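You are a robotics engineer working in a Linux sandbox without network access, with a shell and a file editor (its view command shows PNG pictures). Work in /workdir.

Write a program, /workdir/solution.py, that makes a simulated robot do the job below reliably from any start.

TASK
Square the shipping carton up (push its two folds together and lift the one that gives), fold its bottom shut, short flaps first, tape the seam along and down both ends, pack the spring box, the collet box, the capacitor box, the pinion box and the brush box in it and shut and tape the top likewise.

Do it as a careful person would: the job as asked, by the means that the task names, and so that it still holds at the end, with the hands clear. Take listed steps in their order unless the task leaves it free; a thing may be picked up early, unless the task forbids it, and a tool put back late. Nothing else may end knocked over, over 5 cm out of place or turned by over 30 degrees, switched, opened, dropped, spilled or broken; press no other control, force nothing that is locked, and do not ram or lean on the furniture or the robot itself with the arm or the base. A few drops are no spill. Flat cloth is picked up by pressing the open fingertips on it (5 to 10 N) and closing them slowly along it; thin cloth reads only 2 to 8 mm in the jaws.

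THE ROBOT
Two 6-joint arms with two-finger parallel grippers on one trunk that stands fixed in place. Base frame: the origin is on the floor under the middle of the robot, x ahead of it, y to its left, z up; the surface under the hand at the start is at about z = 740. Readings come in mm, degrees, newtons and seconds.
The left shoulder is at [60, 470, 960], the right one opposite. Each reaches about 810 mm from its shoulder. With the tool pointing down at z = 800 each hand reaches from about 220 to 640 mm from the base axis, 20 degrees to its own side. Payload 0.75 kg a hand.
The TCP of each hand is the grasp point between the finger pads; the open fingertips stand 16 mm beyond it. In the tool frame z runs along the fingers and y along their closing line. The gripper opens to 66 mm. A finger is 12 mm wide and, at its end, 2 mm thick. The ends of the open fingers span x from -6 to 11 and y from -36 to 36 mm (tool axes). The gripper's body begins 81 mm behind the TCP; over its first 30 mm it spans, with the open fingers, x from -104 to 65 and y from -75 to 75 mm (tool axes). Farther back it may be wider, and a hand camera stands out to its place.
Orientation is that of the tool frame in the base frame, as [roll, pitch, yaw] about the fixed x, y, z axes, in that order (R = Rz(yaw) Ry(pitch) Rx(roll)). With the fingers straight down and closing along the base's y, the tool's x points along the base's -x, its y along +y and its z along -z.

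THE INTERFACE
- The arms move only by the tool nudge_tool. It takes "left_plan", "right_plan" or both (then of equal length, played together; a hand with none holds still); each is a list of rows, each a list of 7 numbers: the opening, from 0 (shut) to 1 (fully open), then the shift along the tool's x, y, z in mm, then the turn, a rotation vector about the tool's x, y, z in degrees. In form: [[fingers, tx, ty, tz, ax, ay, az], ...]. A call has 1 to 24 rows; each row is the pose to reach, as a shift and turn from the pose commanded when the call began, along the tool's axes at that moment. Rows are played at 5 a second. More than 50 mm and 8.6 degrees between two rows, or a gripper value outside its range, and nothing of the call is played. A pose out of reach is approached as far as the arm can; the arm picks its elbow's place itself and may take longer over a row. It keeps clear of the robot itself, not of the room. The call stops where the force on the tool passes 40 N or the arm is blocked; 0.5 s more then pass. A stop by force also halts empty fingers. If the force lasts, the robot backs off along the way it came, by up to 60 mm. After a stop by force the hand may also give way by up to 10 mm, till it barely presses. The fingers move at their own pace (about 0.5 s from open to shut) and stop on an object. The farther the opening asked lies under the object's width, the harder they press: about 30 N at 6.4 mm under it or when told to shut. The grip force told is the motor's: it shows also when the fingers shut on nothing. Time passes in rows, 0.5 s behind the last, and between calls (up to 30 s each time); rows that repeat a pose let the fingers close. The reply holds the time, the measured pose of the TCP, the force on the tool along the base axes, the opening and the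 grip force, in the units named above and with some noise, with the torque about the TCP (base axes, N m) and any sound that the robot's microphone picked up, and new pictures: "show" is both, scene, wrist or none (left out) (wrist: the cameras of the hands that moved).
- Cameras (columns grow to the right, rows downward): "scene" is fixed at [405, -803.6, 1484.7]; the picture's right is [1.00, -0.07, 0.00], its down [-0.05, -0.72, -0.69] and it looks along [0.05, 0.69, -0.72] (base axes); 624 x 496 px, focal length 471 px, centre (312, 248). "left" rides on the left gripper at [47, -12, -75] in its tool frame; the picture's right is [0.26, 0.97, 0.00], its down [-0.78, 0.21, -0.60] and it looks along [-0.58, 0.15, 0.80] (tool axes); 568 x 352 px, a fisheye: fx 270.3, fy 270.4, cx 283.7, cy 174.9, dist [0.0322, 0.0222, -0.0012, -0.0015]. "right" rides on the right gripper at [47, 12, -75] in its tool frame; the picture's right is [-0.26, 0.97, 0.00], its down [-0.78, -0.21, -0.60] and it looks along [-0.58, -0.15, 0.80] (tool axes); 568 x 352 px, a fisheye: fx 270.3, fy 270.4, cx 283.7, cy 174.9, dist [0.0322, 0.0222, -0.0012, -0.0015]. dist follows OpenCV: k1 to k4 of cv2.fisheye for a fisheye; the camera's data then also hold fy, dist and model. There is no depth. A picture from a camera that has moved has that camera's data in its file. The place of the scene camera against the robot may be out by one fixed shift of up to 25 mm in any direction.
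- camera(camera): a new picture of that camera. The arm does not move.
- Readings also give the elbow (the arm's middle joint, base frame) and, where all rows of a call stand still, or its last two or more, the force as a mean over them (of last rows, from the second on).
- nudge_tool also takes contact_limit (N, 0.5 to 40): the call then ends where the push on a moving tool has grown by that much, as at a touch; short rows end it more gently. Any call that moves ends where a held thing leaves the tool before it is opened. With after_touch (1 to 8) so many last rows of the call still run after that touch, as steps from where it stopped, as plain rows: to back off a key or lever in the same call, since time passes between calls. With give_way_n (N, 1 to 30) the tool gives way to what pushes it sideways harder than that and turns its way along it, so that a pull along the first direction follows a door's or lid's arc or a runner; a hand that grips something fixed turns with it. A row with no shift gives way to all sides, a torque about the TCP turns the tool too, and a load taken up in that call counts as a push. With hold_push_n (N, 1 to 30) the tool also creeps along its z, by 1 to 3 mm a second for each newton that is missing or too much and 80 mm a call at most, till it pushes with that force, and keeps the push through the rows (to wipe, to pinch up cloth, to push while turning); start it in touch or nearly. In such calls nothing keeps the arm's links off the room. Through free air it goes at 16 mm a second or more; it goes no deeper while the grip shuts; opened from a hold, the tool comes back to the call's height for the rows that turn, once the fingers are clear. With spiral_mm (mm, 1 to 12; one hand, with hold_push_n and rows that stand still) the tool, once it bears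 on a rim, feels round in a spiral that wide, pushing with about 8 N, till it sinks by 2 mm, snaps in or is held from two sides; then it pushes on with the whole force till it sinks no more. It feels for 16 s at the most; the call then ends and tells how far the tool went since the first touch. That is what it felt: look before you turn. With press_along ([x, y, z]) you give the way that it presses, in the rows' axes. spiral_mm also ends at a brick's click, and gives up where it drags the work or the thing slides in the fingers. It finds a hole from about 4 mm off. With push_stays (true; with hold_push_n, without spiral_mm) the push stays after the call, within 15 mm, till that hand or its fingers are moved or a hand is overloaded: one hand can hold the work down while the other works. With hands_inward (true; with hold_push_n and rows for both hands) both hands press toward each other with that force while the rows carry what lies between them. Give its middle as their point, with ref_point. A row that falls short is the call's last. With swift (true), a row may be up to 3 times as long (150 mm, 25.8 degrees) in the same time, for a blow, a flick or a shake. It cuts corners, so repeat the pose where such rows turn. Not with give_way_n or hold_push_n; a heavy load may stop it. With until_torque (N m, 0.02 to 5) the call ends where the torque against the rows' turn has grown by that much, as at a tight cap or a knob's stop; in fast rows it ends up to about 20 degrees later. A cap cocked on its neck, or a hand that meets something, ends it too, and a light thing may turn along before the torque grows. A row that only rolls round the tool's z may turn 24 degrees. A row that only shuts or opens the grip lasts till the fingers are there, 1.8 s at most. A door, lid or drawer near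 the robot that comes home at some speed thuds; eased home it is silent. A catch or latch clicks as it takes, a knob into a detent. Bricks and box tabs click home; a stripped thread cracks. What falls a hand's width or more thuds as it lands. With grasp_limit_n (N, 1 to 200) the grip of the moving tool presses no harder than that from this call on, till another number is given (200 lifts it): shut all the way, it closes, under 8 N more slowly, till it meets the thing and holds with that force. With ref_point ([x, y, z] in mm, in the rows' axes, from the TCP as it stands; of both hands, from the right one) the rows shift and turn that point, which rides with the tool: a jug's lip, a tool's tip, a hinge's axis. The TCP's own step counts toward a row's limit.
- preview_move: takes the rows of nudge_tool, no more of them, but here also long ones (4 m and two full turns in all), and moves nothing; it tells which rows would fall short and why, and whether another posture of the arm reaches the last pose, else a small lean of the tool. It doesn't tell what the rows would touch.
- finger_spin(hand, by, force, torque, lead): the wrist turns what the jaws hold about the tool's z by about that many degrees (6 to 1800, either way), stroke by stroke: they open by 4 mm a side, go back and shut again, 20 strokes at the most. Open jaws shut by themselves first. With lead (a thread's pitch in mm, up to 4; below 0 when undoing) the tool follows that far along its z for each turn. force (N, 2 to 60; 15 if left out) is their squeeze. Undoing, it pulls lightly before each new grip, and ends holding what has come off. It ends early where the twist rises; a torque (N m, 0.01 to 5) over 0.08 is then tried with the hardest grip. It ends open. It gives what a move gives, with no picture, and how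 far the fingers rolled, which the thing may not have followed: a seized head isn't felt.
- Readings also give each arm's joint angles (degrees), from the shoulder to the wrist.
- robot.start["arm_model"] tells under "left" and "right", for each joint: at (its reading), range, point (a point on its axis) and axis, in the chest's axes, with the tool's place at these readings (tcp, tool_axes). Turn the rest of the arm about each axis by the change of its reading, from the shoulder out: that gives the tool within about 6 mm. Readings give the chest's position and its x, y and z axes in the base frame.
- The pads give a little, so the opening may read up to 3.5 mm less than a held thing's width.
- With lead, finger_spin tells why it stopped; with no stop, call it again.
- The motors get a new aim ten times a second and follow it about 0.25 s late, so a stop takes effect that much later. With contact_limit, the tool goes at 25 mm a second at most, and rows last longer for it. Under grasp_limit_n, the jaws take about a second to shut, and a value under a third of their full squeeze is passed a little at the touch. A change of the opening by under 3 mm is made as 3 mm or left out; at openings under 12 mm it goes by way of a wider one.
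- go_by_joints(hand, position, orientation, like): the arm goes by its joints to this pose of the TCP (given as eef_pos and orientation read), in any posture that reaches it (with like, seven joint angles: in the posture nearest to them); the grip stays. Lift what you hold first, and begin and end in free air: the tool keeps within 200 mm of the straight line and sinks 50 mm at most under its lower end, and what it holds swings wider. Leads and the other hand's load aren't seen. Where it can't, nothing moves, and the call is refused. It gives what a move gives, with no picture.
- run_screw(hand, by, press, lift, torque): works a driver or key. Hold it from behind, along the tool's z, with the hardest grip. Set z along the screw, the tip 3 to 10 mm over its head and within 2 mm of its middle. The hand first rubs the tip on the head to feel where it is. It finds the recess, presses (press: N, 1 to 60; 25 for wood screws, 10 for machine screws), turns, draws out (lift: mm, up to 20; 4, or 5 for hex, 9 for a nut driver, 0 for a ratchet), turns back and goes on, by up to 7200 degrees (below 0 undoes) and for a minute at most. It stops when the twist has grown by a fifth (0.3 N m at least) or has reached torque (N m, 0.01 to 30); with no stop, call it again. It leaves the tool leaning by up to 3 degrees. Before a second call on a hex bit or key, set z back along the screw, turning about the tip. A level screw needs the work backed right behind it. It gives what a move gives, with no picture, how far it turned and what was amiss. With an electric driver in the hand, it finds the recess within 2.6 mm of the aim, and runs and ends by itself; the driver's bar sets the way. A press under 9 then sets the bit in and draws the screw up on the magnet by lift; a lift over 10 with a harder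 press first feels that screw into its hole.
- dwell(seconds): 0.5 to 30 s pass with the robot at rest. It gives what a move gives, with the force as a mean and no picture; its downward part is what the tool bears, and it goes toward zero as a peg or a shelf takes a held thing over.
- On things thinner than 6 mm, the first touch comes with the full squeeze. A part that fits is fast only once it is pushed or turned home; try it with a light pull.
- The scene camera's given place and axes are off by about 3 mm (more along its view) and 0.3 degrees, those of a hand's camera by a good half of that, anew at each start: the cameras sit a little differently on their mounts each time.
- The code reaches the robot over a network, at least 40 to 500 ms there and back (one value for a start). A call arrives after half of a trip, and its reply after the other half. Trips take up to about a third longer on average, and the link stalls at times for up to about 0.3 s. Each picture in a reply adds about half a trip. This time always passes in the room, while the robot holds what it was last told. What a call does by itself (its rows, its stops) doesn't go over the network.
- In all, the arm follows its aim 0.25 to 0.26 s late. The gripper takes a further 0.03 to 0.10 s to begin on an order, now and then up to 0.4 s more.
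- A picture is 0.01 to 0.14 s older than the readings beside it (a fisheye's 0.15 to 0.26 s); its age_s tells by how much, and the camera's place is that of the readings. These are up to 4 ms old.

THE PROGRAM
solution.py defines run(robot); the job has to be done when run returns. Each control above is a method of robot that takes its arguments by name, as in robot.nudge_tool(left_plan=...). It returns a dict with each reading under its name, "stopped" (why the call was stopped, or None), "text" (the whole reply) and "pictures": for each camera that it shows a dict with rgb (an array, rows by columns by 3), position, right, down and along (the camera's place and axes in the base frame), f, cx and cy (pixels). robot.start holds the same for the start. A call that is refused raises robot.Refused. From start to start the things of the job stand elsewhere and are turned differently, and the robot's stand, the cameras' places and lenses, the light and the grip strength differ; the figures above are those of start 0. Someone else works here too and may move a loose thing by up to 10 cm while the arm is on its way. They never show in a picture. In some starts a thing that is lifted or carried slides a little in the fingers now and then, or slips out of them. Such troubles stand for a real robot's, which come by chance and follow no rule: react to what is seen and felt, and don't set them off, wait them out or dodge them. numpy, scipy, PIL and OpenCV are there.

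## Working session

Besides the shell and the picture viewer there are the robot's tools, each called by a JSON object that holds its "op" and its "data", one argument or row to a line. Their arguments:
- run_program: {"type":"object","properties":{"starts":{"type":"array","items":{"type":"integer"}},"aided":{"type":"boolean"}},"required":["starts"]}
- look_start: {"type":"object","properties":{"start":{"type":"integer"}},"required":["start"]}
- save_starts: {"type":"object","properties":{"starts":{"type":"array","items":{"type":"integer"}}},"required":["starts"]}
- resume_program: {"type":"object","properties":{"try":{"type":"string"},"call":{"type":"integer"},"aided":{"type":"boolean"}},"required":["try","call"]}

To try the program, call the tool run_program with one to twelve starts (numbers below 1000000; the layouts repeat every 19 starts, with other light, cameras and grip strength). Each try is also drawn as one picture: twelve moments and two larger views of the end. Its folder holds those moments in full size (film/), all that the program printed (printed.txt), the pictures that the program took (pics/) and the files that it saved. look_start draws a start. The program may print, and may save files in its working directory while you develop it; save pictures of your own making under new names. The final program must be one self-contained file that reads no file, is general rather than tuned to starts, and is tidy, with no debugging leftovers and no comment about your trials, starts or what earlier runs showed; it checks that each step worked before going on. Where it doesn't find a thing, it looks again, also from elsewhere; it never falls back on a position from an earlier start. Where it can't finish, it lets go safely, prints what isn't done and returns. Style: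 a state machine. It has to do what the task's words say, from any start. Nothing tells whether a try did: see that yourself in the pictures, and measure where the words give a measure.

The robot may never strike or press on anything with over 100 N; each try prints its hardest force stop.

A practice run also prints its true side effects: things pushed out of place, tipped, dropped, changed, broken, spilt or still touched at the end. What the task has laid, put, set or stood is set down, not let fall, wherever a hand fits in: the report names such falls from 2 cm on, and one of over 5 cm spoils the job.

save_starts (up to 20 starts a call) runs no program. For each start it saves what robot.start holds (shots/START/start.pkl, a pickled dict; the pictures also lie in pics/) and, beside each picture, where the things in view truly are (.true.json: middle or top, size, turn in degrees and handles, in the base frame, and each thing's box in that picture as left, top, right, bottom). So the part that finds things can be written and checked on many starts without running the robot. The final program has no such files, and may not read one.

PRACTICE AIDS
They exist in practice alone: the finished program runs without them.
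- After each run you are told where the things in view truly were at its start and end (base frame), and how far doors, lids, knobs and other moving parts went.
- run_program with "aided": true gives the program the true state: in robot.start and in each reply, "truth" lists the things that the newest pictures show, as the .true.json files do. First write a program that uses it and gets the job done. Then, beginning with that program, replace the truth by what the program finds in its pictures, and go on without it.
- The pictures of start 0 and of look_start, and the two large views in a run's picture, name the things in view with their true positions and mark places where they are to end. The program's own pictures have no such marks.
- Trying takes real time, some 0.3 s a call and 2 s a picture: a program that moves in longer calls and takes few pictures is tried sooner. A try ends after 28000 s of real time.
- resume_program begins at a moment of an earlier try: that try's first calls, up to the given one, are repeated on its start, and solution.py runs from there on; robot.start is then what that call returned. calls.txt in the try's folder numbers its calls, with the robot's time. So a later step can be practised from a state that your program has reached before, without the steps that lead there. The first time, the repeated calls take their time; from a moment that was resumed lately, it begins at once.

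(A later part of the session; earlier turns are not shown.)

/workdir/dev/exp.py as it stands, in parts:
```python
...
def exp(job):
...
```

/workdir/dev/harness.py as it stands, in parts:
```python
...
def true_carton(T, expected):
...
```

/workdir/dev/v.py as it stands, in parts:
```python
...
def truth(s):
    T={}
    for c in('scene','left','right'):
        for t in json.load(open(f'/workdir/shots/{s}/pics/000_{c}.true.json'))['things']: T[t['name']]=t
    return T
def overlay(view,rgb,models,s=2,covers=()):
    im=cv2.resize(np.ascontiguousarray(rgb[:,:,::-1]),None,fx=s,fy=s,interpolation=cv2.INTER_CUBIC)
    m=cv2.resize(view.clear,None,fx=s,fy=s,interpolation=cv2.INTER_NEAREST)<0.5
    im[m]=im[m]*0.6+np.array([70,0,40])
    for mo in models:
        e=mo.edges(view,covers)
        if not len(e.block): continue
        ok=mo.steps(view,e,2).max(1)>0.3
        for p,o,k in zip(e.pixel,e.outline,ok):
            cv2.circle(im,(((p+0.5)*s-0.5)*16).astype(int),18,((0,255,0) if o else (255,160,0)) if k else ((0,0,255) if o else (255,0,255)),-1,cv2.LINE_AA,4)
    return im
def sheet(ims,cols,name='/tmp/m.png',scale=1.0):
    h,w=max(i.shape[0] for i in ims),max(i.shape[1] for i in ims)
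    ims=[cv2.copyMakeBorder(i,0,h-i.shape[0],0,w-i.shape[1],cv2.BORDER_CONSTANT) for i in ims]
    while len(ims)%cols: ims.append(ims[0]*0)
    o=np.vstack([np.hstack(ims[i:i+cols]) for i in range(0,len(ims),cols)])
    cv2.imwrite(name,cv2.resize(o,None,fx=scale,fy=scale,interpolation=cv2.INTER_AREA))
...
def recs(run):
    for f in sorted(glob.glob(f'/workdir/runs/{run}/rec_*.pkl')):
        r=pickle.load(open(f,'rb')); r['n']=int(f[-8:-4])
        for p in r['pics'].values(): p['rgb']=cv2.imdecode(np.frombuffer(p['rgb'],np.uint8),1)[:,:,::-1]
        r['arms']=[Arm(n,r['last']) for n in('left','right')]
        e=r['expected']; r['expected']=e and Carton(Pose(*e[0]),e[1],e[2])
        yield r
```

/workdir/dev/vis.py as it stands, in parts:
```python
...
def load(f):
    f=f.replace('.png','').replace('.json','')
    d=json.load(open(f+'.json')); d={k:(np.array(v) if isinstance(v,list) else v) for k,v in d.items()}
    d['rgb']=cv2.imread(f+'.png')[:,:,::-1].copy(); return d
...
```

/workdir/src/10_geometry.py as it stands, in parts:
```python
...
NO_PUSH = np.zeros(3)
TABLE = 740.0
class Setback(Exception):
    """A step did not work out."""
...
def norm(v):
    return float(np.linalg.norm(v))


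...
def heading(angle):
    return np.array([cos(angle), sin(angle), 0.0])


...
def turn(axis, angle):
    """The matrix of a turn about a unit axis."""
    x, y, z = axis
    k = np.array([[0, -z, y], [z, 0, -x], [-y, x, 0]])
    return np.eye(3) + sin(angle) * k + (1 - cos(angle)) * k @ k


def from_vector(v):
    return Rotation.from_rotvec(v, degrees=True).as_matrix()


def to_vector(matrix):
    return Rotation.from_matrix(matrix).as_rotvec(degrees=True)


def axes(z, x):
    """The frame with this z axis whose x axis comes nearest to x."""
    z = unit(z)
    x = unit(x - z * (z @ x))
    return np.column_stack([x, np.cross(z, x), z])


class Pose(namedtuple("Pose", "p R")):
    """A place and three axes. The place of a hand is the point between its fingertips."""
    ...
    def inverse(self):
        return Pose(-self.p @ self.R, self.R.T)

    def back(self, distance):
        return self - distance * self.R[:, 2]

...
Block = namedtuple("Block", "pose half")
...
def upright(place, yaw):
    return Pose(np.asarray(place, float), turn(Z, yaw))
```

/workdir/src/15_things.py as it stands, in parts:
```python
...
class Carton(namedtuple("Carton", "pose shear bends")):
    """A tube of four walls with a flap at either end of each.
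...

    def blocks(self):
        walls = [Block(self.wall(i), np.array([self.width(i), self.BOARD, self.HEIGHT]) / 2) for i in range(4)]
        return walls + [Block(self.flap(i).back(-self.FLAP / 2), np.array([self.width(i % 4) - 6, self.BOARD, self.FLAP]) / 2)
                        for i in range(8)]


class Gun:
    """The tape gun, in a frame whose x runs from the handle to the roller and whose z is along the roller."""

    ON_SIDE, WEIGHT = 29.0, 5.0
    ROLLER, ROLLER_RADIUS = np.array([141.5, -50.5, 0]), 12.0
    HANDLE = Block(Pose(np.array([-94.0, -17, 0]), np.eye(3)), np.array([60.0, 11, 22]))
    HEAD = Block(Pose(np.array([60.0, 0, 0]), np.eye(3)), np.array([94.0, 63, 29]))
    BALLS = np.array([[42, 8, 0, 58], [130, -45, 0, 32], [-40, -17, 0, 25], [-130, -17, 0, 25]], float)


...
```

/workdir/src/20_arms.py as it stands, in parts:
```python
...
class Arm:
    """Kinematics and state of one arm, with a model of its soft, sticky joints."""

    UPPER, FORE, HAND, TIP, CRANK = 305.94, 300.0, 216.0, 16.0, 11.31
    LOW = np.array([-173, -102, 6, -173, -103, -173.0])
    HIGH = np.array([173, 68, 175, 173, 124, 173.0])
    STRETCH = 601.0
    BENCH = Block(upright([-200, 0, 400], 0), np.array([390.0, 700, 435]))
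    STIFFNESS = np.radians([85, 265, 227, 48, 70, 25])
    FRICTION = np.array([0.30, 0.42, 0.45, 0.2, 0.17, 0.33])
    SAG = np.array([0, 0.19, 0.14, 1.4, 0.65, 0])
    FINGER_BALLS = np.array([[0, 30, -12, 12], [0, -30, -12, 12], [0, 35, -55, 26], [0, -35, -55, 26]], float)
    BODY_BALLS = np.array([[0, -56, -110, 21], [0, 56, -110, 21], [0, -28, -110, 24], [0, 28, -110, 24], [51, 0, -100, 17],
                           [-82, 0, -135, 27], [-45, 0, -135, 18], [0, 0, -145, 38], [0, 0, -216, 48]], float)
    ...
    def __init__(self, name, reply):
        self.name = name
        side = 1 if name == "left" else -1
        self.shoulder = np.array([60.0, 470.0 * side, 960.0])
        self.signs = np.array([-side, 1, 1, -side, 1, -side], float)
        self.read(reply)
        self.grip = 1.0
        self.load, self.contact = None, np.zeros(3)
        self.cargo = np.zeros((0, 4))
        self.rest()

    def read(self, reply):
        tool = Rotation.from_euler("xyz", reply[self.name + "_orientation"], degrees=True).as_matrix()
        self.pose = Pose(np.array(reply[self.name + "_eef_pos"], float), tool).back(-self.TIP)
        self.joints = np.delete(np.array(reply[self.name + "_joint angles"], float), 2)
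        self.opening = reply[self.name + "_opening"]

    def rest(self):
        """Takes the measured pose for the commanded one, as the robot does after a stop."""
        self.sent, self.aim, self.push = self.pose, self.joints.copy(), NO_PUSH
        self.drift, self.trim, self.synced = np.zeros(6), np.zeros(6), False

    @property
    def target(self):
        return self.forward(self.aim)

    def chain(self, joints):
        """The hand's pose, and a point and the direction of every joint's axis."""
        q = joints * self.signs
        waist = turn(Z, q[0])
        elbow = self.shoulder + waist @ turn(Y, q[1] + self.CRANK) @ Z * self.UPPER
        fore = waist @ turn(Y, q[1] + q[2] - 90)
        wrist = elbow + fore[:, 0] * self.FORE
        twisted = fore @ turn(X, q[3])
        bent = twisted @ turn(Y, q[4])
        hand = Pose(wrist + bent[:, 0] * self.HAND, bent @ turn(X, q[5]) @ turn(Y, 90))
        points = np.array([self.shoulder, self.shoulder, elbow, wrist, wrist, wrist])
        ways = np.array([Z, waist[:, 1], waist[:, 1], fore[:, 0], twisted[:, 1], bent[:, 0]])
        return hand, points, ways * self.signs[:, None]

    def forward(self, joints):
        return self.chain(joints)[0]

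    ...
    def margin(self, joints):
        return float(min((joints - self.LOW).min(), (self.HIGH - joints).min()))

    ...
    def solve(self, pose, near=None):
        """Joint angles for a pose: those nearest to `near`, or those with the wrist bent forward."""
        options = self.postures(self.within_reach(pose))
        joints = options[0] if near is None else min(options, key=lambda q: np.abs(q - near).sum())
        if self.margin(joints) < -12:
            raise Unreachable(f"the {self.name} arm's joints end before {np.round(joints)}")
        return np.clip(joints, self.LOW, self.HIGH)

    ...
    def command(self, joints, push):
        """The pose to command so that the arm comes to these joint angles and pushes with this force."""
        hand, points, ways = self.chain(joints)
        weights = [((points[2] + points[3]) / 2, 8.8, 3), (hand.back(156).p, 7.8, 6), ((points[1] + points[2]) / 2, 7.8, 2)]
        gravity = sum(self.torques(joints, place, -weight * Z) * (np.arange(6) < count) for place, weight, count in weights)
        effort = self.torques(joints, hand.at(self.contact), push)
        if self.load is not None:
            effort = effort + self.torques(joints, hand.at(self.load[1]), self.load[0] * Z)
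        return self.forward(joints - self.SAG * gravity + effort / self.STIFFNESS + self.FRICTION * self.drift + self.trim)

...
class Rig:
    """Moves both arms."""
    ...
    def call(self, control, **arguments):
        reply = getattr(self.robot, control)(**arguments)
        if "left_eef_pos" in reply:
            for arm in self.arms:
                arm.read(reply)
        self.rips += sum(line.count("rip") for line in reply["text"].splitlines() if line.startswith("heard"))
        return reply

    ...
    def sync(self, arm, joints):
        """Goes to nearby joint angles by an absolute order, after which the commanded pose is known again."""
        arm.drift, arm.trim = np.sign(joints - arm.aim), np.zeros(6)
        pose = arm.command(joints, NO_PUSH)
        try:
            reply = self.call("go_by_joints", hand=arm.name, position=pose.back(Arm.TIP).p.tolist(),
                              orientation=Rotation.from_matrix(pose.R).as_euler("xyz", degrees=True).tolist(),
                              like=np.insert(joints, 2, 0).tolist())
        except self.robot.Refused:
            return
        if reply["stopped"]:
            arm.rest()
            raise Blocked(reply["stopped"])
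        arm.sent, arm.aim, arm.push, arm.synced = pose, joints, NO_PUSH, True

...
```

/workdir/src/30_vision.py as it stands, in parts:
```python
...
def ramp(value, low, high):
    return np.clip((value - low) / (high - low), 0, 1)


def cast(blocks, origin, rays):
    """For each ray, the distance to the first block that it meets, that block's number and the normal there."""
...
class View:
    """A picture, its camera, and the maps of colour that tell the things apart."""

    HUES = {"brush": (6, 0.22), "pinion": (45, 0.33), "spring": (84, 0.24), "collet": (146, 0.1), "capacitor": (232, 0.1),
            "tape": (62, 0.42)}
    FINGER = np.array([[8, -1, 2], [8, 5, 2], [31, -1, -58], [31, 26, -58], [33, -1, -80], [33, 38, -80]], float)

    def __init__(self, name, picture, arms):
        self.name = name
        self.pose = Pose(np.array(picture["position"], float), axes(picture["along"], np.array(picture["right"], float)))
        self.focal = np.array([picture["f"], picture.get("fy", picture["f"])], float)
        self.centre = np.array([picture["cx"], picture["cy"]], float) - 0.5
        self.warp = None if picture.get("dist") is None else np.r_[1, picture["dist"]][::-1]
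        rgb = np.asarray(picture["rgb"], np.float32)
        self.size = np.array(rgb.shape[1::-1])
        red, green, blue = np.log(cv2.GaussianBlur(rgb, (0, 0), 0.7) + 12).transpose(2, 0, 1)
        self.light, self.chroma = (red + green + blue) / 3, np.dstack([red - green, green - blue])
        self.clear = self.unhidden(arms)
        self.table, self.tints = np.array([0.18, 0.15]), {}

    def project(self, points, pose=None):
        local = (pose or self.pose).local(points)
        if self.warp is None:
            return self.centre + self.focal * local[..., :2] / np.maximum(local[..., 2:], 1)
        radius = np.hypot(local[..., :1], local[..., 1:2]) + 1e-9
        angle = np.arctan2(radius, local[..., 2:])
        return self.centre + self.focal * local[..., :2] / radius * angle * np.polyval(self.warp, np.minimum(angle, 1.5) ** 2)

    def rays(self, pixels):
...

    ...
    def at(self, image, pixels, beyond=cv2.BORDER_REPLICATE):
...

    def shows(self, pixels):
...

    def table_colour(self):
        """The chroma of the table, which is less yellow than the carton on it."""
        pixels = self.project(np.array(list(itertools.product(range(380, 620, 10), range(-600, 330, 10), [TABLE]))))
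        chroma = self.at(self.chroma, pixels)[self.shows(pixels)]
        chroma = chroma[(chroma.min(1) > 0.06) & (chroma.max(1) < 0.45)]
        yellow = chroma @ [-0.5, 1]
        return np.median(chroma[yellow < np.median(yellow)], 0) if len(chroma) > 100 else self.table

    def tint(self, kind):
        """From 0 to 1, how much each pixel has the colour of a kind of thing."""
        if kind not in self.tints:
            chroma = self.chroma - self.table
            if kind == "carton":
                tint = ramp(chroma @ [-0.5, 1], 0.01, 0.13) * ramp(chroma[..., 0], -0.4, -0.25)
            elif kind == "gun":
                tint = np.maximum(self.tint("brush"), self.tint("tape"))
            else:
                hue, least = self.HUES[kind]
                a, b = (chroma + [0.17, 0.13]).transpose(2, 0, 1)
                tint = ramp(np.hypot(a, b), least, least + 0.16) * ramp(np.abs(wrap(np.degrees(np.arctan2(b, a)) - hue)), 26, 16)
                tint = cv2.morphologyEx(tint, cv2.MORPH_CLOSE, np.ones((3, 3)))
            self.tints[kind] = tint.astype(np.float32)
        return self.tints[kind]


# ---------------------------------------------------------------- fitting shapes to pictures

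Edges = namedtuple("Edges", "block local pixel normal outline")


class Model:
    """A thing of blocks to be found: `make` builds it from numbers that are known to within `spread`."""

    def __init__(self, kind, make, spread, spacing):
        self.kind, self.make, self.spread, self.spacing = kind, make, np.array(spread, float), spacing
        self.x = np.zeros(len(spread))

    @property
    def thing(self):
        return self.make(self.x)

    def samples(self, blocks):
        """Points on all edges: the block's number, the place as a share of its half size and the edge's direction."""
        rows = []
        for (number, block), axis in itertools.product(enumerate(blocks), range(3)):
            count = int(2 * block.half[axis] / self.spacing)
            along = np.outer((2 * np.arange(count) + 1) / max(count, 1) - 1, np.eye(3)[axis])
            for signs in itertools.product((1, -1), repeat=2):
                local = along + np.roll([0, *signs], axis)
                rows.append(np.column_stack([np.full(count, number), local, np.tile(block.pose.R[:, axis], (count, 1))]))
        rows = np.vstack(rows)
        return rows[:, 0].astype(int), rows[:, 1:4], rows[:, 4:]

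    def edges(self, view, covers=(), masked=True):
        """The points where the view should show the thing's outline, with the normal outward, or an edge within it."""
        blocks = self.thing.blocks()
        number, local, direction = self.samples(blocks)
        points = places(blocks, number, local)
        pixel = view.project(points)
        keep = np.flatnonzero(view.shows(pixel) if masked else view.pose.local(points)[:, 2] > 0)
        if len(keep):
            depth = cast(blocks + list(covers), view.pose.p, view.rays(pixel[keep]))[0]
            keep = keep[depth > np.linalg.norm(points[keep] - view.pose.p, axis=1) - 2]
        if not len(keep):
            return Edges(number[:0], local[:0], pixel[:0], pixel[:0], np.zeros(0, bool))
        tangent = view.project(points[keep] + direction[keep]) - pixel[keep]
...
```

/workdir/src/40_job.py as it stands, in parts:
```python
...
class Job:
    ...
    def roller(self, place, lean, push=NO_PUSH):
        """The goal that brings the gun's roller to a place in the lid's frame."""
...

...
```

View /tmp/m.png

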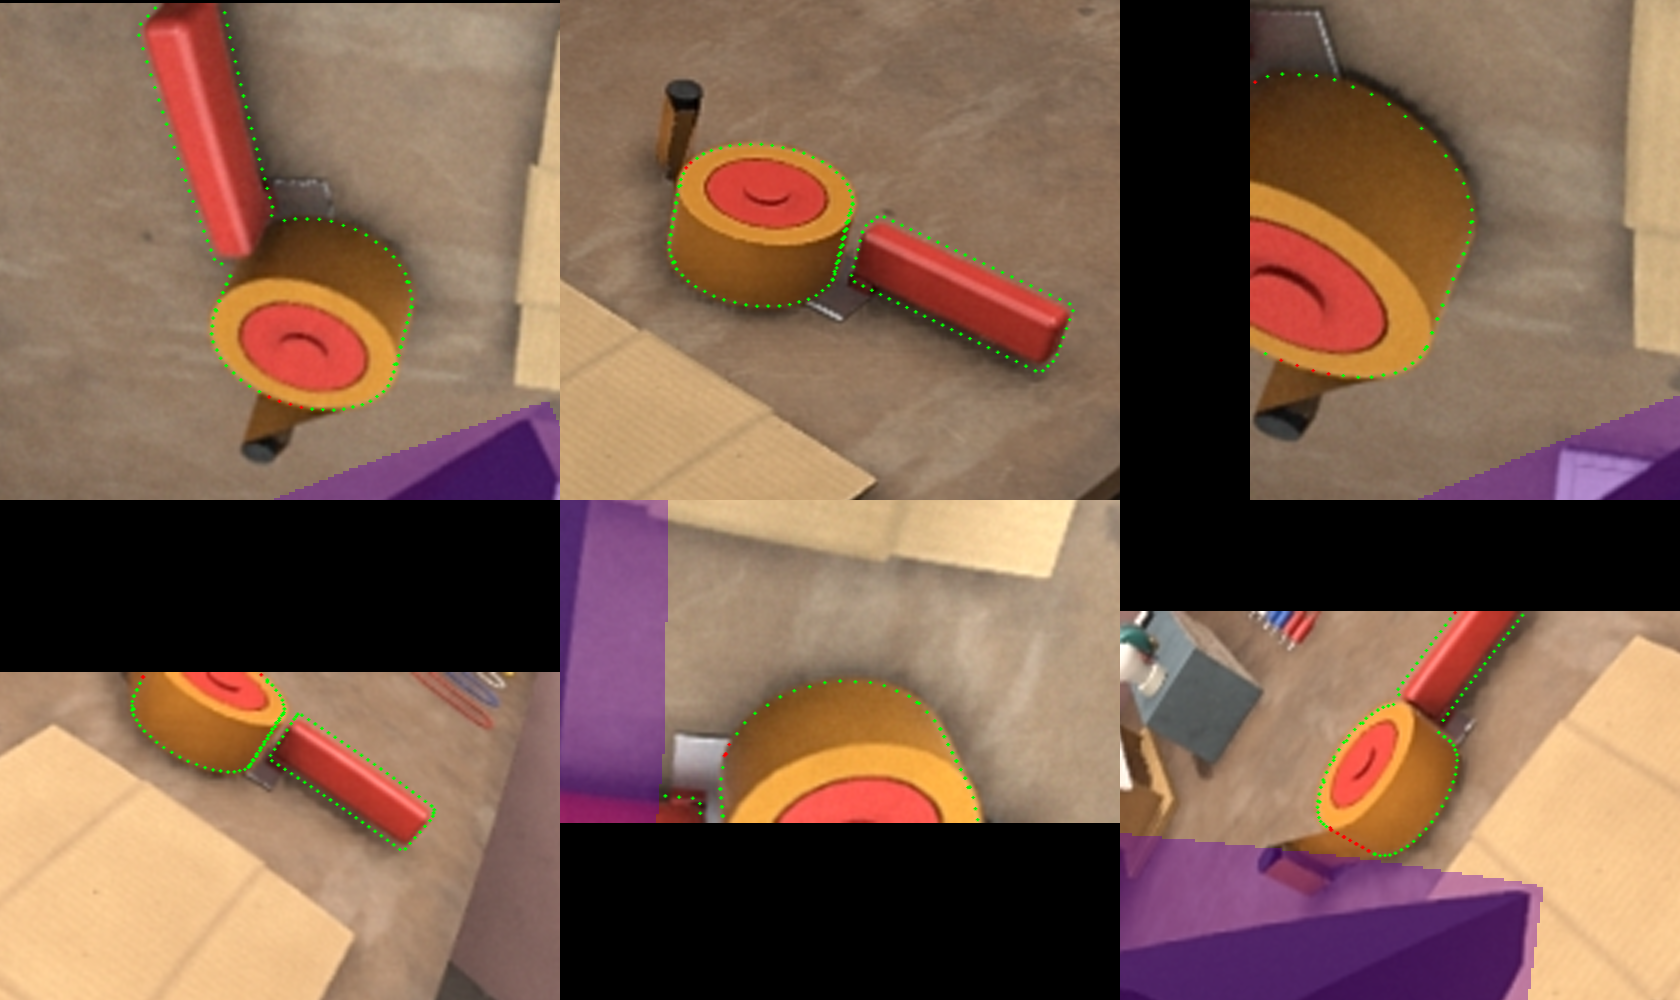

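```bash
cd /workdir; cp -r src /tmp/src_aided; mkdir -p old; cp -r src old/src_aided; cp dev/harness.py old/harness_aided.py; python - <<'E'
s=open('src/20_arms.py').read()
def rep(a,b,n=1):
    global s
    assert s.count(a)>=1,a
    s=s.replace(a,b)
rep('''    """Kinematics and state of one arm, with a model of its soft, sticky joints."""
''','''    """Kinematics and state of one arm, with a model of its soft, sticky joints.

    Poses and joint angles are the true ones: the robot's readings plus the offsets that calibration has found.
    """
''')
rep('''        self.read(reply)
        self.grip = 1.0''','''        self.offsets, self.base = np.zeros(6), np.zeros(3)
        self.read(reply)
        self.grip = 1.0''')
old=s[s.index("    def read(self, reply):"):s.index("    @property\n    def target")]
rep(old,'''    def read(self, reply):
        tool = Rotation.from_euler("xyz", reply[self.name + "_orientation"], degrees=True).as_matrix()
        self.told = Pose(np.array(reply[self.name + "_eef_pos"], float), tool).back(-self.TIP)
        self.joints = np.delete(np.array(reply[self.name + "_joint angles"], float), 2) + self.offsets
        self.opening = reply[self.name + "_opening"]

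    def as_told(self, joints):
        """The pose that the robot takes the hand to have at these true joint angles."""
        return self.forward(joints - self.offsets) - self.base

    @property
    def correction(self):
        """What turns the robot's idea of a pose near the hand into the true one."""
        return self.forward(self.joints) @ self.as_told(self.joints).inverse()

    @property
    def pose(self):
        return self.correction @ self.told

    def calibrate(self, offsets, base):
        """Adds to the joints' offsets and to the shift of the arm's base."""
        self.offsets, self.joints, self.aim = self.offsets + offsets, self.joints + offsets, self.aim + offsets
        self.base, self.shoulder = self.base + base, self.shoulder + base

    def rest(self):
        """Takes the measured pose for the commanded one, as the robot does after a stop."""
        self.sent, self.aim, self.push = self.told, self.joints.copy(), NO_PUSH
        self.drift, self.trim, self.synced = np.zeros(6), np.zeros(6), False

''')
rep("return self.forward(joints - self.SAG * gravity","return self.as_told(joints - self.SAG * gravity")
rep("like=np.insert(joints, 2, 0).tolist())","like=np.insert(joints - arm.offsets, 2, 0).tolist())")
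rep('''        return float(min((joints - self.LOW).min(), (self.HIGH - joints).min()))''','''        return float(min((joints - self.offsets - self.LOW).min(), (self.HIGH + self.offsets - joints).min()))''')
rep("return np.clip(joints, self.LOW, self.HIGH)","return np.clip(joints, self.LOW + self.offsets, self.HIGH + self.offsets)")
open('src/20_arms.py','w').write(s)

s=open('src/15_things.py').read()
old=s[s.index("class Gun:"):]
rep(old,'''class Box(namedtuple("Box", "pose size")):
    """A small box; its z axis is the one that points up."""

    def moved(self, pose):
        return self._replace(pose=pose)

    def blocks(self):
        return [Block(self.pose, self.size / 2)]


class Gun(namedtuple("Gun", "pose")):
    """The tape gun, in a frame whose x runs from the handle to the roller and whose z is along the roller."""

    ON_SIDE, WEIGHT = 29.0, 5.0
    ROLLER, ROLLER_RADIUS = np.array([141.5, -50.5, 0]), 12.0
    BALLS = np.array([[42, 8, 0, 58], [130, -45, 0, 32], [-40, -17, 0, 25], [-130, -17, 0, 25]], float)

    def moved(self, pose):
        return self._replace(pose=pose)

    def blocks(self):
        """The coloured parts: the handle, and the roll as eight slices."""
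        roll = [Block(self.pose @ upright([37, 11, 2], 22.5 * i), np.array([51.0, 10.1, 24])) for i in range(8)]
        return [Block(self.pose @ upright([-89.5, -15.5, 1], 0), np.array([64.0, 10, 18]))] + roll

    def bulk(self):
        return self.blocks()[:1] + [Block(self.pose @ upright([60, 0, 0], 0), np.array([94.0, 63, 29]))]


BOXES = {"spring": (60, 40, 26), "collet": (70, 42, 30), "capacitor": (66, 46, 32), "pinion": (50, 50, 36),
         "brush": (56, 36, 24)}
''')
rep('''    def blocks(self):
        walls =''','''    @property
    def lying(self):
        return abs(self.pose.R[2, 2]) < 0.5

    def settled(self):
        """The carton lowered or raised onto the table."""
        lowest = min(block.pose.p[2] - np.abs(block.pose.R[2]) @ block.half for block in self.blocks()[:4 if self.lying else 12])
        return self.moved(self.pose + (TABLE - lowest) * Z)

    def blocks(self):
        walls =''')
open('src/15_things.py','w').write(s)

s=open('src/30_vision.py').read()
rep("def __init__(self, name, picture, arms):","def __init__(self, name, picture, correction, arms):")
rep('''        self.pose = Pose(np.array(picture["position"], float), axes(picture["along"], np.array(picture["right"], float)))
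''','''        given = Pose(np.array(picture["position"], float), axes(picture["along"], np.array(picture["right"], float)))
        self.pose = self.given = correction @ given
        self.x, self.spread = np.zeros(6), np.repeat((0.7, 0.07) if name == "scene" else (1.5, 0.35), 3)
''')
rep('''    """A picture, its camera, and the maps of colour that tell the things apart."""
''','''    """A picture, its camera, and the maps of colour that tell the things apart.

    The camera lies off its given pose by a shift and a turn `x`, which are known to within `spread`.
    """
''')
rep('''    def project(self, points, pose=None):''','''    def make(self, x):
        return Pose(self.given.p + x[:3], from_vector(x[3:]) @ self.given.R)

    def adjust(self, x):
        self.x, self.pose = x, self.make(x)

    def project(self, points, pose=None):''')
old=s[s.index("    def table_colour(self):"):s.index("    def tint(self, kind):")]
rep(old,'''    def table_chroma(self, covers):
        """The chroma at places on the table that look bare."""
        points = np.array(list(itertools.product(range(380, 620, 10), range(-600, 330, 10), [TABLE])))
        pixels = self.project(points)
        bare = self.shows(pixels)
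        if covers:
            bare &= cast([Block(block.pose, block.half + 15) for block in covers], self.pose.p, self.rays(pixels))[0] > 1e5
        chroma = self.at(self.chroma, pixels)[bare]
        return chroma[(chroma.min(1) > 0.06) & (chroma.max(1) < 0.45)]

''')
rep('''"""From 0 to 1, how much each pixel has the colour of a kind of thing."""''','''"""How much each pixel has the colour of a kind of thing: 0 for not at all, 1 or more for plainly."""''')
rep("tint = ramp(np.hypot(a, b), least, least + 0.16) * ramp","tint = 3 * ramp(np.hypot(a, b), least, least + 0.48) * ramp")
s=s[:s.index("# ---------------------------------------------------------------- fitting")]
s+='''# ---------------------------------------------------------------- fitting shapes to pictures

Edges = namedtuple("Edges", "block local pixel normal outline")


def places(blocks, number, local):
    origins, turns = np.array([block.pose.p for block in blocks]), np.array([block.pose.R * block.half for block in blocks])
    return origins[number] + np.einsum("nij,nj->ni", turns[number], local)


def edge_points(blocks, spacing):
    """Points on all edges: the block's number, the place as a share of its half size and the edge's direction."""
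    rows = []
    for (number, block), axis in itertools.product(enumerate(blocks), range(3)):
        count = int(2 * block.half[axis] / spacing)
        along = np.outer((2 * np.arange(count) + 1) / max(count, 1) - 1, np.eye(3)[axis])
        for a, b in itertools.product((1, -1), repeat=2):
            local = along + [(0, a, b), (a, 0, b), (a, b, 0)][axis]
            rows.append(np.column_stack([np.full(count, number), local, np.tile(block.pose.R[:, axis], (count, 1))]))
    rows = np.vstack(rows)
    return rows[:, 0].astype(int), rows[:, 1:4], rows[:, 4:]


def edges_in(view, kind, blocks, covers=(), masked=True):
    """The points where a view should show a thing's outline, with the normal outward, or a carton's inner edges."""
    number, local, direction = edge_points(blocks, 9 if kind == "carton" else 5)
    points = places(blocks, number, local)
    pixel = view.project(points)
    keep = np.flatnonzero(view.shows(pixel) if masked else view.pose.local(points)[:, 2] > 0)
    depth = cast(blocks + list(covers), view.pose.p, view.rays(pixel[keep]))[0]
    keep = keep[depth > np.linalg.norm(points[keep] - view.pose.p, axis=1) - 2]
    tangent = view.project(points[keep] + direction[keep]) - pixel[keep]
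    normal = tangent[:, ::-1] * [1, -1] / (np.linalg.norm(tangent, axis=1, keepdims=True) + 1e-9)
    beside = pixel[keep] + np.array([-3.5, -0.7, 0.7, 3.5])[:, None, None] * normal
    depth, _, face = cast(blocks, view.pose.p, view.rays(beside.reshape(-1, 2)))
    depth, face = depth.reshape(4, len(keep)), face.reshape(4, len(keep), 3)
    hit = depth < 1e5
    outline = (hit[0] == hit[1]) & (hit[2] == hit[3]) & (hit[1] != hit[2])
    inner = hit.all(0) & ((np.abs((face[0] * face[3]).sum(1)) < 0.87) | (np.abs(depth[1] - depth[2]) > 25))
    useful = outline | inner & (kind == "carton")
    normal[hit[3] & outline] *= -1
    return Edges(number[keep][useful], local[keep][useful], pixel[keep][useful], normal[useful], outline[useful])


def contrasts(view, kind, edges, reach):
    """How strongly the picture shows each edge at each whole offset along its normal, from -reach to reach."""
    if not len(edges.block):
        return np.zeros((0, 2 * reach + 1))
    across = np.arange(-reach - 3, reach + 4)[:, None] * edges.normal[:, None]
    along = np.array([-1.5, 0, 1.5])[:, None, None, None] * (edges.normal[:, None, ::-1] * [1, -1])
    pixels = edges.pixel[:, None] + across + along

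    def drop(image, weights):
        return ndimage.correlate1d(view.at(image, pixels).mean(0), weights, axis=1)[:, 3:-3]

    outline = drop(view.tint(kind), [0.25, 0.35, 0.4, 0, -0.4, -0.35, -0.25])
    inner = np.tanh(np.abs(drop(view.light, [0.1, 0.35, 0.55, 0, -0.55, -0.35, -0.1])) / 0.25)
    shown = ndimage.minimum_filter1d(view.shows(pixels[1]), 5, axis=1)[:, 3:-3]
    return np.where(edges.outline[:, None], np.maximum(outline, 0), 0.8 * inner) * shown


def evidence(views, kind, thing, covers=()):
    """For each point on a thing's edges: its block, whether it is on the outline, and whether its view confirms it."""
    blocks = thing.blocks()
    edges = [edges_in(view, kind, blocks, covers) for view in views]
    confirmed = [contrasts(view, kind, found, 2).max(1) > 0.3 for view, found in zip(views, edges)]
    return np.concatenate([e.block for e in edges]), np.concatenate([e.outline for e in edges]), np.concatenate(confirmed)


def support(views, kind, thing, covers=()):
    """The share of a thing's outline that the views confirm; a scrap of outline counts for little."""
    _, outline, confirmed = evidence(views, kind, thing, covers)
    return confirmed[outline].sum() / (outline.sum() + 5)


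def fit(views, kind, make, spread, reaches, covers=()):
    """Adjusts a thing and the cameras till its edges lie on those in the pictures.

    `make` builds the thing from numbers that are 0 to within `spread`; edges are sought within `reaches` pixels.
    """
    count = len(spread)
    spread = np.concatenate([spread] + [view.spread for view in views])
    x = np.concatenate([np.zeros(count)] + [view.x for view in views])
    for reach in reaches:
        shapes = [make(x[:count] + step).blocks() for step in np.vstack([np.zeros(count), 0.1 * np.eye(count)])]
        slopes, misses, weights = [], [], []
        for index, view in enumerate(views):
            edges = edges_in(view, kind, shapes[0], covers)
            points = [places(shape, edges.block, edges.local) for shape in shapes]
            moved = [view.project(p) for p in points[1:]]
            moved += [view.project(points[0], view.make(view.x + step)) for step in 0.1 * np.eye(6)]
            slope = np.zeros((len(edges.block), len(x)))
            slope[:, np.r_[:count, count + 6 * index + np.arange(6)]] = ((moved - edges.pixel) * edges.normal).sum(2).T / 0.1
            offsets, seen = np.arange(-reach, reach + 1), contrasts(view, kind, edges, reach)
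            best = (np.minimum(seen, 0.8 + 0.2 * seen) * np.exp(-(offsets / reach) ** 2)).argmax(1)
            strength = seen[np.arange(len(best)), best]
            peak = np.maximum(seen - 0.5 * strength[:, None], 0) * (np.abs(offsets - offsets[best, None]) <= 2)
            slopes.append(slope)
            misses.append(peak @ offsets / (peak.sum(1) + 1e-9))
            weights.append(ramp(strength, 0.15, 0.6) * np.where(edges.outline, 1, 0.5))
        slopes, misses, weights = np.vstack(slopes), np.concatenate(misses), np.concatenate(weights)
        change, scale = np.zeros(len(x)), max(reach / 4, 0.8)
        for tolerance in (2 * scale, scale, scale):
            trusted = slopes.T * weights / (1 + ((misses - slopes @ change) / tolerance) ** 2) / (1.5 * scale) ** 2
            change = np.linalg.solve(trusted @ slopes + np.diag(spread ** -2), trusted @ misses - x / spread ** 2)
        x = x + change
        for view, part in zip(views, x[count:].reshape(-1, 6)):
            view.adjust(part)
    return make(x[:count])


def search(views, kind, thing, radius, turns, count=3):
    """Slides and turns a thing over the table; gives it at the few places where its outline suits the views best."""
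    stride = 12 if kind == "carton" else 7
    steps = np.arange(-radius, radius + 1, stride)
    shifts = np.array(list(itertools.product(steps, steps, [0])), float)
    scores, turned = np.zeros((len(turns), len(shifts))), [thing.moved(thing.pose.turned(Z, angle)) for angle in turns]
    for view in views:
        blur = np.clip(0.6 * stride * view.focal[0] / norm(thing.pose.p - view.pose.p), 1.5, 7)
        tint = cv2.GaussianBlur(np.minimum(view.tint(kind), 1), (0, 0), blur)
        for score, option in zip(scores, turned):
            blocks = option.blocks()
            edges = edges_in(view, kind, blocks, masked=False)
            some = np.flatnonzero(edges.outline)[::edges.outline.sum() // 50 + 1]
            if len(some):
                pixels = view.project(places(blocks, edges.block[some], edges.local[some]) + shifts[:, None])
                inside, outside = (view.at(tint, pixels + side * 1.3 * blur * edges.normal[some]) for side in (-1, 1))
                score += ((inside - outside) * view.shows(pixels)).mean(1)
    found = []
    for _ in range(count):
        angle, place = np.unravel_index(scores.argmax(), scores.shape)
        found.append(turned[angle].moved(turned[angle].pose + shifts[place]))
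        scores[np.ix_(np.abs(np.array(turns) - turns[angle]) < 20, np.linalg.norm(shifts - shifts[place], axis=1) < 30)] = -9
    return found


class Eyes:
    """Takes pictures and finds the things in them."""

    PLAIN, FAINT = 0.8, 0.6

    def __init__(self, rig):
        self.rig = rig
        self.arms = {arm.name: arm for arm in rig.arms}
        self.scene_place = np.array(rig.robot.start["pictures"]["scene"]["position"], float)
        self.scene_correction = upright(np.zeros(3), 0)
        self.table = {name: np.array([0.18, 0.15]) for name in ("scene", "left", "right")}

    def views(self, *names):
        views = []
        for name in names:
            picture = self.rig.call("camera", camera=name)["pictures"][name]
            view = View(name, picture, self.arms[name].correction if name in self.arms else self.scene_correction, self.rig.arms)
            view.table = self.table[name]
            views.append(view)
        return views

    def balance(self, views, covers):
        """Learns the table's colour as one camera shows it; the table is less yellow than a carton on it."""
        chroma = np.vstack([view.table_chroma(covers) for view in views])
        if len(chroma) > 100:
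            yellow = chroma @ [-0.5, 1]
            self.table[views[0].name] = np.median(chroma[yellow <= np.percentile(yellow, 80 if covers else 55)], 0)
        for view in views:
            view.table, view.tints = self.table[view.name], {}

    def refine(self, views, kind, guess, covers=(), reaches=(14, 10, 7, 5, 3, 3)):
        """Fits a thing that rests on the table, starting from a guess; gives it and its support."""
        spread, free = [25, 25, 12], []
        if kind == "carton" and guess.shear > 10:
            free = [flap for flap in range(4) if guess.bends[flap] != 90]
            spread += [0.7 if 90 in guess.bends else 12] + [15] * len(free)

        def make(x):
            thing = guess.moved(guess.pose.turned(Z, x[2]) + [x[0], x[1], 0])
            if len(x) > 3:
                bends = np.array(guess.bends)
                bends[free] += x[4:]
                thing = Carton(thing.pose, guess.shear + x[3], tuple(bends))
                thing = thing.settled() if thing.lying else thing
            return thing

        starts = [view.x for view in views]
        thing = fit(views, kind, make, spread, reaches, covers)
        share = support(views, kind, thing, covers)
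        for view, start in zip(views, starts):
            view.adjust(start)
        return thing, share

    def locate(self, views, kind, guess, covers=(), radius=130, turns=range(-40, 41, 10)):
        """Finds a thing at or round the place where it is expected; gives it and its support."""
        best = self.refine(views, kind, guess, covers)
        if best[1] < self.PLAIN:
            for option in search(views, kind, guess, radius, turns):
                best = max(best, self.refine(views, kind, option, covers), key=lambda result: result[1])
                if best[1] >= self.PLAIN + 0.1:
                    break
        return best

    def register(self, view, carton):
        """Finds a hand camera's pose from the carton that it shows."""
        view.spread = np.repeat([15, 4.0], 3)
        for right, down in itertools.product((0, 5, -5), repeat=2):
            view.adjust(np.r_[0, 0, 0, view.given.R @ [right, down, 0]])
            fit([view], "carton", lambda x: carton, [], (32, 28, 20, 14, 10, 7, 5, 3, 3))
            if support([view], "carton", carton) > self.PLAIN:
                return True
        return False

    def calibrate(self, scene, carton, shots):
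        """Finds the errors of the scene camera and of the arms from views of the flat carton: {arm: [(joints, view)]}."""
        scene.spread = np.array([0.1, 0.1, 12, 0.15, 0.15, 0.05])
        guess = carton
        carton = fit([scene], "carton", lambda x: guess.moved(guess.pose.turned(Z, x[2]) + [x[0], x[1], 0]), [25, 25, 12], (7, 5, 3, 3))
        for arm, taken in shots.items():
            self.balance([view for _, view in taken], carton.blocks())
        shots = {arm: [shot for shot in taken if self.register(shot[1], carton)] for arm, taken in shots.items()}
        if min(len(taken) for taken in shots.values()) < 4:
            raise Setback("the hand cameras do not show the carton well")
        spread = np.r_[12, 12, np.tile([1, 0.7, 0.8, 2.5, 2.5, 3, 4, 4, 3], 2)]

        def misses(x):
            rows = [x / spread]
            for (arm, taken), errors in zip(shots.items(), x[2:].reshape(2, 9)):
                for joints, view in taken:
                    camera = (arm.forward(joints + errors[:6]) + errors[6:]) @ arm.forward(joints).inverse() @ view.given
                    error = camera @ view.pose.inverse()
                    rows += [(error.at(carton.pose.p) - carton.pose.p - [x[0], x[1], 0]) / 1.5, to_vector(error.R) / 0.5]
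            return np.concatenate(rows)

        x = optimize.least_squares(misses, np.zeros(len(spread)), loss="soft_l1", f_scale=2).x
        for arm, errors in zip(shots, x[2:].reshape(2, 9)):
            arm.calibrate(errors[:6], errors[6:])
        shift = np.r_[x[:2], 0]
        self.scene_correction = (scene.pose + shift) @ scene.given.inverse() @ self.scene_correction
        return carton.moved(carton.pose + shift)

    def held_gun(self, views, hold, covers):
        """The hand's pose in the frame of the gun that it holds, and the support for it."""
        hand, starts, results = self.arms["right"].pose, [view.x for view in views], []
        for pivot in (0, 14, -14, 28):
            def make(x):
                return Gun(hand @ Pose(x[:3], from_vector(x[3:] + pivot * Y)) @ hold.inverse())

            gun = fit(views, "gun", make, [8, 2, 8, 4, 10, 4], (20, 14, 10, 7, 5, 3, 3), covers)
            results.append((gun.pose.inverse() @ hand, support(views, "gun", gun, covers)))
            for view, start in zip(views, starts):
                view.adjust(start)
            if results[-1][1] > self.PLAIN:
                break
        return max(results, key=lambda result: result[1])
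'''
open('src/30_vision.py','w').write(s)

s=open('dev/v.py').read()
old=s[s.index("def overlay"):s.index("def sheet")]
rep(old,'''def overlay(view,rgb,things,s=2,covers=()):
    im=cv2.resize(np.ascontiguousarray(rgb[:,:,::-1]),None,fx=s,fy=s,interpolation=cv2.INTER_CUBIC)
    m=cv2.resize(view.clear,None,fx=s,fy=s,interpolation=cv2.INTER_NEAREST)<0.5
    im[m]=im[m]*0.8+np.array([35,0,20])
    for kind,thing in things:
        e=edges_in(view,kind,thing.blocks(),covers)
        ok=contrasts(view,kind,e,2).max(1)>0.3
        for p,o,k in zip(e.pixel,e.outline,ok):
            cv2.circle(im,(((p+0.5)*s-0.5)*16).astype(int),18,((0,255,0) if o else (255,160,0)) if k else ((0,0,255) if o else (255,0,255)),-1,cv2.LINE_AA,4)
    return im
I=upright(np.zeros(3),0)
''')
open('dev/v.py','w').write(s)
E
cat > /tmp/t5.py <<'E'
exec(open('/workdir/dev/v.py').read())
out=pickle.load(open('/tmp/cal.pkl','rb'))
class FR:
    def __init__(s,n): s.start=pickle.load(open(f'/workdir/shots/{n}/start.pkl','rb'))
for s in(0,13,16):
  for use in ((0,1,2,3,4,5,6,7,8),(0,2,3,5,6),(1,2,3,6,7)):
    T=truth(s); R=list(recs(f'085_start{s}'))
    for r in R: T.update(r['truth'])
    c=true_carton(T,None); rig=Rig(FR(s)); E=Eyes(rig); t0=time.time()
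    sc=View('scene',R[0]['pics']['scene'],I,R[0]['arms']); E.balance([sc],())
    g=Carton(Pose(np.array([460,-220,TABLE+6.6]),axes(-turn(Z,-80)@Y,heading(-80))),2.0,(0.0,)*8)
    f,sh=E.locate([sc],'carton',g,radius=240,turns=range(-48,49,8)); t1=time.time()
    E.balance([sc],f.blocks())
    shots={}
    for k,a in enumerate(rig.arms):
        rr=[r for r in R if a.name in r['pics']]; shots[a]=[(rr[i]['arms'][k].joints,View(a.name,rr[i]['pics'][a.name],I,rr[i]['arms'])) for i in use]
    f=E.calibrate(sc,f,shots); d=f.pose.p-c.pose.p
    print(s,use,'%.2f'%sh,d,round(f.yaw-c.yaw,1),'%.1f %.1f'%(t1-t0,time.time()-t1),E.table['scene']*100,c.pose.p[2])
    for a in rig.arms:
        e=[]
        for q,hand,c0,c1,_,sup in out[s,a.name]:
            tip=(Pose(*c1)@Pose(*c0).inverse()).at(hand[0]); mine=(a.forward(q+a.offsets)@(a.forward(q)-a.base).inverse()).at(hand[0])
            if sup>0.88: e.append(mine-d-tip)
        print('   ',a.name,a.offsets,a.base,'tip err mean',np.mean(e,0),'max',np.abs(e).max(0))
E
python /tmp/t5.py
```

```text
0 (0, 1, 2, 3, 4, 5, 6, 7, 8) 0.97 [-7.9 -2.5  0.3] -0.4 0.3 2.1 [18.6 14.8] 746.3027113408442
    left [-0.1  0.1 -0.4  2.5  1.   4.8] [ 4.   2.9 -0.7] tip err mean [ 3.  -0.4  1.6] max [6.7 1.9 5.7]
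    right [-0.1  0.   0.  -0.4  2.  -3.2] [-2.4 -2.   0.6] tip err mean [ 0.1 -0.4 -0.8] max [3.3 3.2 1.6]
0 (0, 2, 3, 5, 6) 0.97 [-6.7 -1.8  0.3] -0.4 0.3 1.3 [18.6 14.8] 746.3027113408442
    left [-0.3  0.2 -0.5  2.5  1.1  4.7] [ 3.3  2.7 -0.8] tip err mean [ 2.7 -0.4  1.3] max [6.1 2.  5.4]
    right [-0.1  0.  -0.1 -0.3  2.  -3.1] [-1.9 -1.8 -0.4] tip err mean [-0.1 -0.7 -1.1] max [3.  2.9 1.9]
0 (1, 2, 3, 6, 7) 0.97 [-6.5 -1.8  0.3] -0.4 0.2 1.1 [18.6 14.8] 746.3027113408442
    left [-0.3  0.2 -0.5  2.3  1.   4.8] [ 2.8  2.5 -1.6] tip err mean [ 2.6 -0.3  0.4] max [6.1 2.4 4.7]
    right [-0.1 -0.1 -0.1 -0.4  2.  -3.2] [-1.5 -1.7 -0.5] tip err mean [-0.2 -0.6 -1. ] max [3.  3.  1.8]
13 (0, 1, 2, 3, 4, 5, 6, 7, 8) 0.97 [-0.3 -2.4  0.4] -0.2 0.1 2.1 [17.6 18.6] 746.25
    left [-0.4 -0.1 -0.6  2.6  1.6  3. ] [ 4.7  0.5 -2.8] tip err mean [ 0.2 -1.1 -0.2] max [2.2 2.2 3.3]
    right [ 0.1  0.4 -0.3  0.2 -2.  -2. ] [-6.1 -1.5 -1.3] tip err mean [-0.2  0.5  0. ] max [2.6 2.4 2.5]
13 (0, 2, 3, 5, 6) 0.97 [-0.4 -2.   0.4] -0.2 0.1 1.2 [17.6 18.6] 746.25
    left [-0.6  0.1 -0.7  2.6  1.6  3. ] [ 3.4  0.3 -2.4] tip err mean [ 0.3 -1.3 -0.1] max [2.4 2.3 3.2]
    right [ 0.2  0.3 -0.1  0.2 -2.1 -1.9] [-4.5 -1.3 -0.6] tip err mean [ 0.3  0.5 -0. ] max [3.  2.6 2.7]
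13 (1, 2, 3, 6, 7) 0.97 [-1.6 -1.6  0.4] -0.2 0.1 1.1 [17.6 18.6] 746.25
    left [-0.5 -0.1 -0.5  2.6  1.5  3.1] [ 3.2  0.2 -2.8] tip err mean [ 0.2 -1.6 -0.2] max [2.3 2.7 3.3]
    right [ 0.3  0.1  0.1  0.2 -2.  -1.9] [-4.  -1.3  0.2] tip err mean [0.7 0.8 1.2] max [3.3 3.2 3.7]
16 (0, 1, 2, 3, 4, 5, 6, 7, 8) 0.97 [ 1.7 -4.4  0.2] -0.3 0.3 2.9 [19.9 21.4] 746.3555240583389
    left [-0.4 -0.1 -0.1  2.7  2.1 -1.1] [13.   1.5 -2.9] tip err mean [ 0.7 -1.3 -0.8] max [3.8 4.  3.8]
    right [ 0.3  0.1  0.3 -2.1 -3.   0. ] [-7.2 -0.9 -0.6] tip err mean [-0.5 -1.9 -0.9] max [4.3 5.6 3. ]
16 (0, 2, 3, 5, 6) 0.97 [ 2.7 -4.3  0.2] -0.3 0.3 1.9 [19.9 21.4] 746.3555240583389
    left [-0.6  0.1 -0.3  2.7  2.1 -1.2] [11.   1.1 -1.7] tip err mean [-0.1 -1.3 -0.4] max [2.9 3.8 4. ]
    right [ 0.2  0.2  0.3 -2.1 -3.1  0. ] [-6.6 -0.5 -0.6] tip err mean [-0.4 -1.9 -1.1] max [4.2 5.4 3.5]
16 (1, 2, 3, 6, 7) 0.97 [ 4.  -2.6  0.2] -0.3 0.2 1.7 [19.9 21.4] 746.3555240583389
    left [-0.8  0.1 -0.4  2.4  2.1 -1.3] [ 8.8  1.  -2. ] tip err mean [-1.6 -1.4 -0.5] max [4.1 3.8 4.3]
    right [ 0.3  0.   0.2 -2.  -3.  -0.1] [-5.7 -0.5 -1.8] tip err mean [-0.9 -2.8 -0.8] max [5.  6.4 2.9]
```

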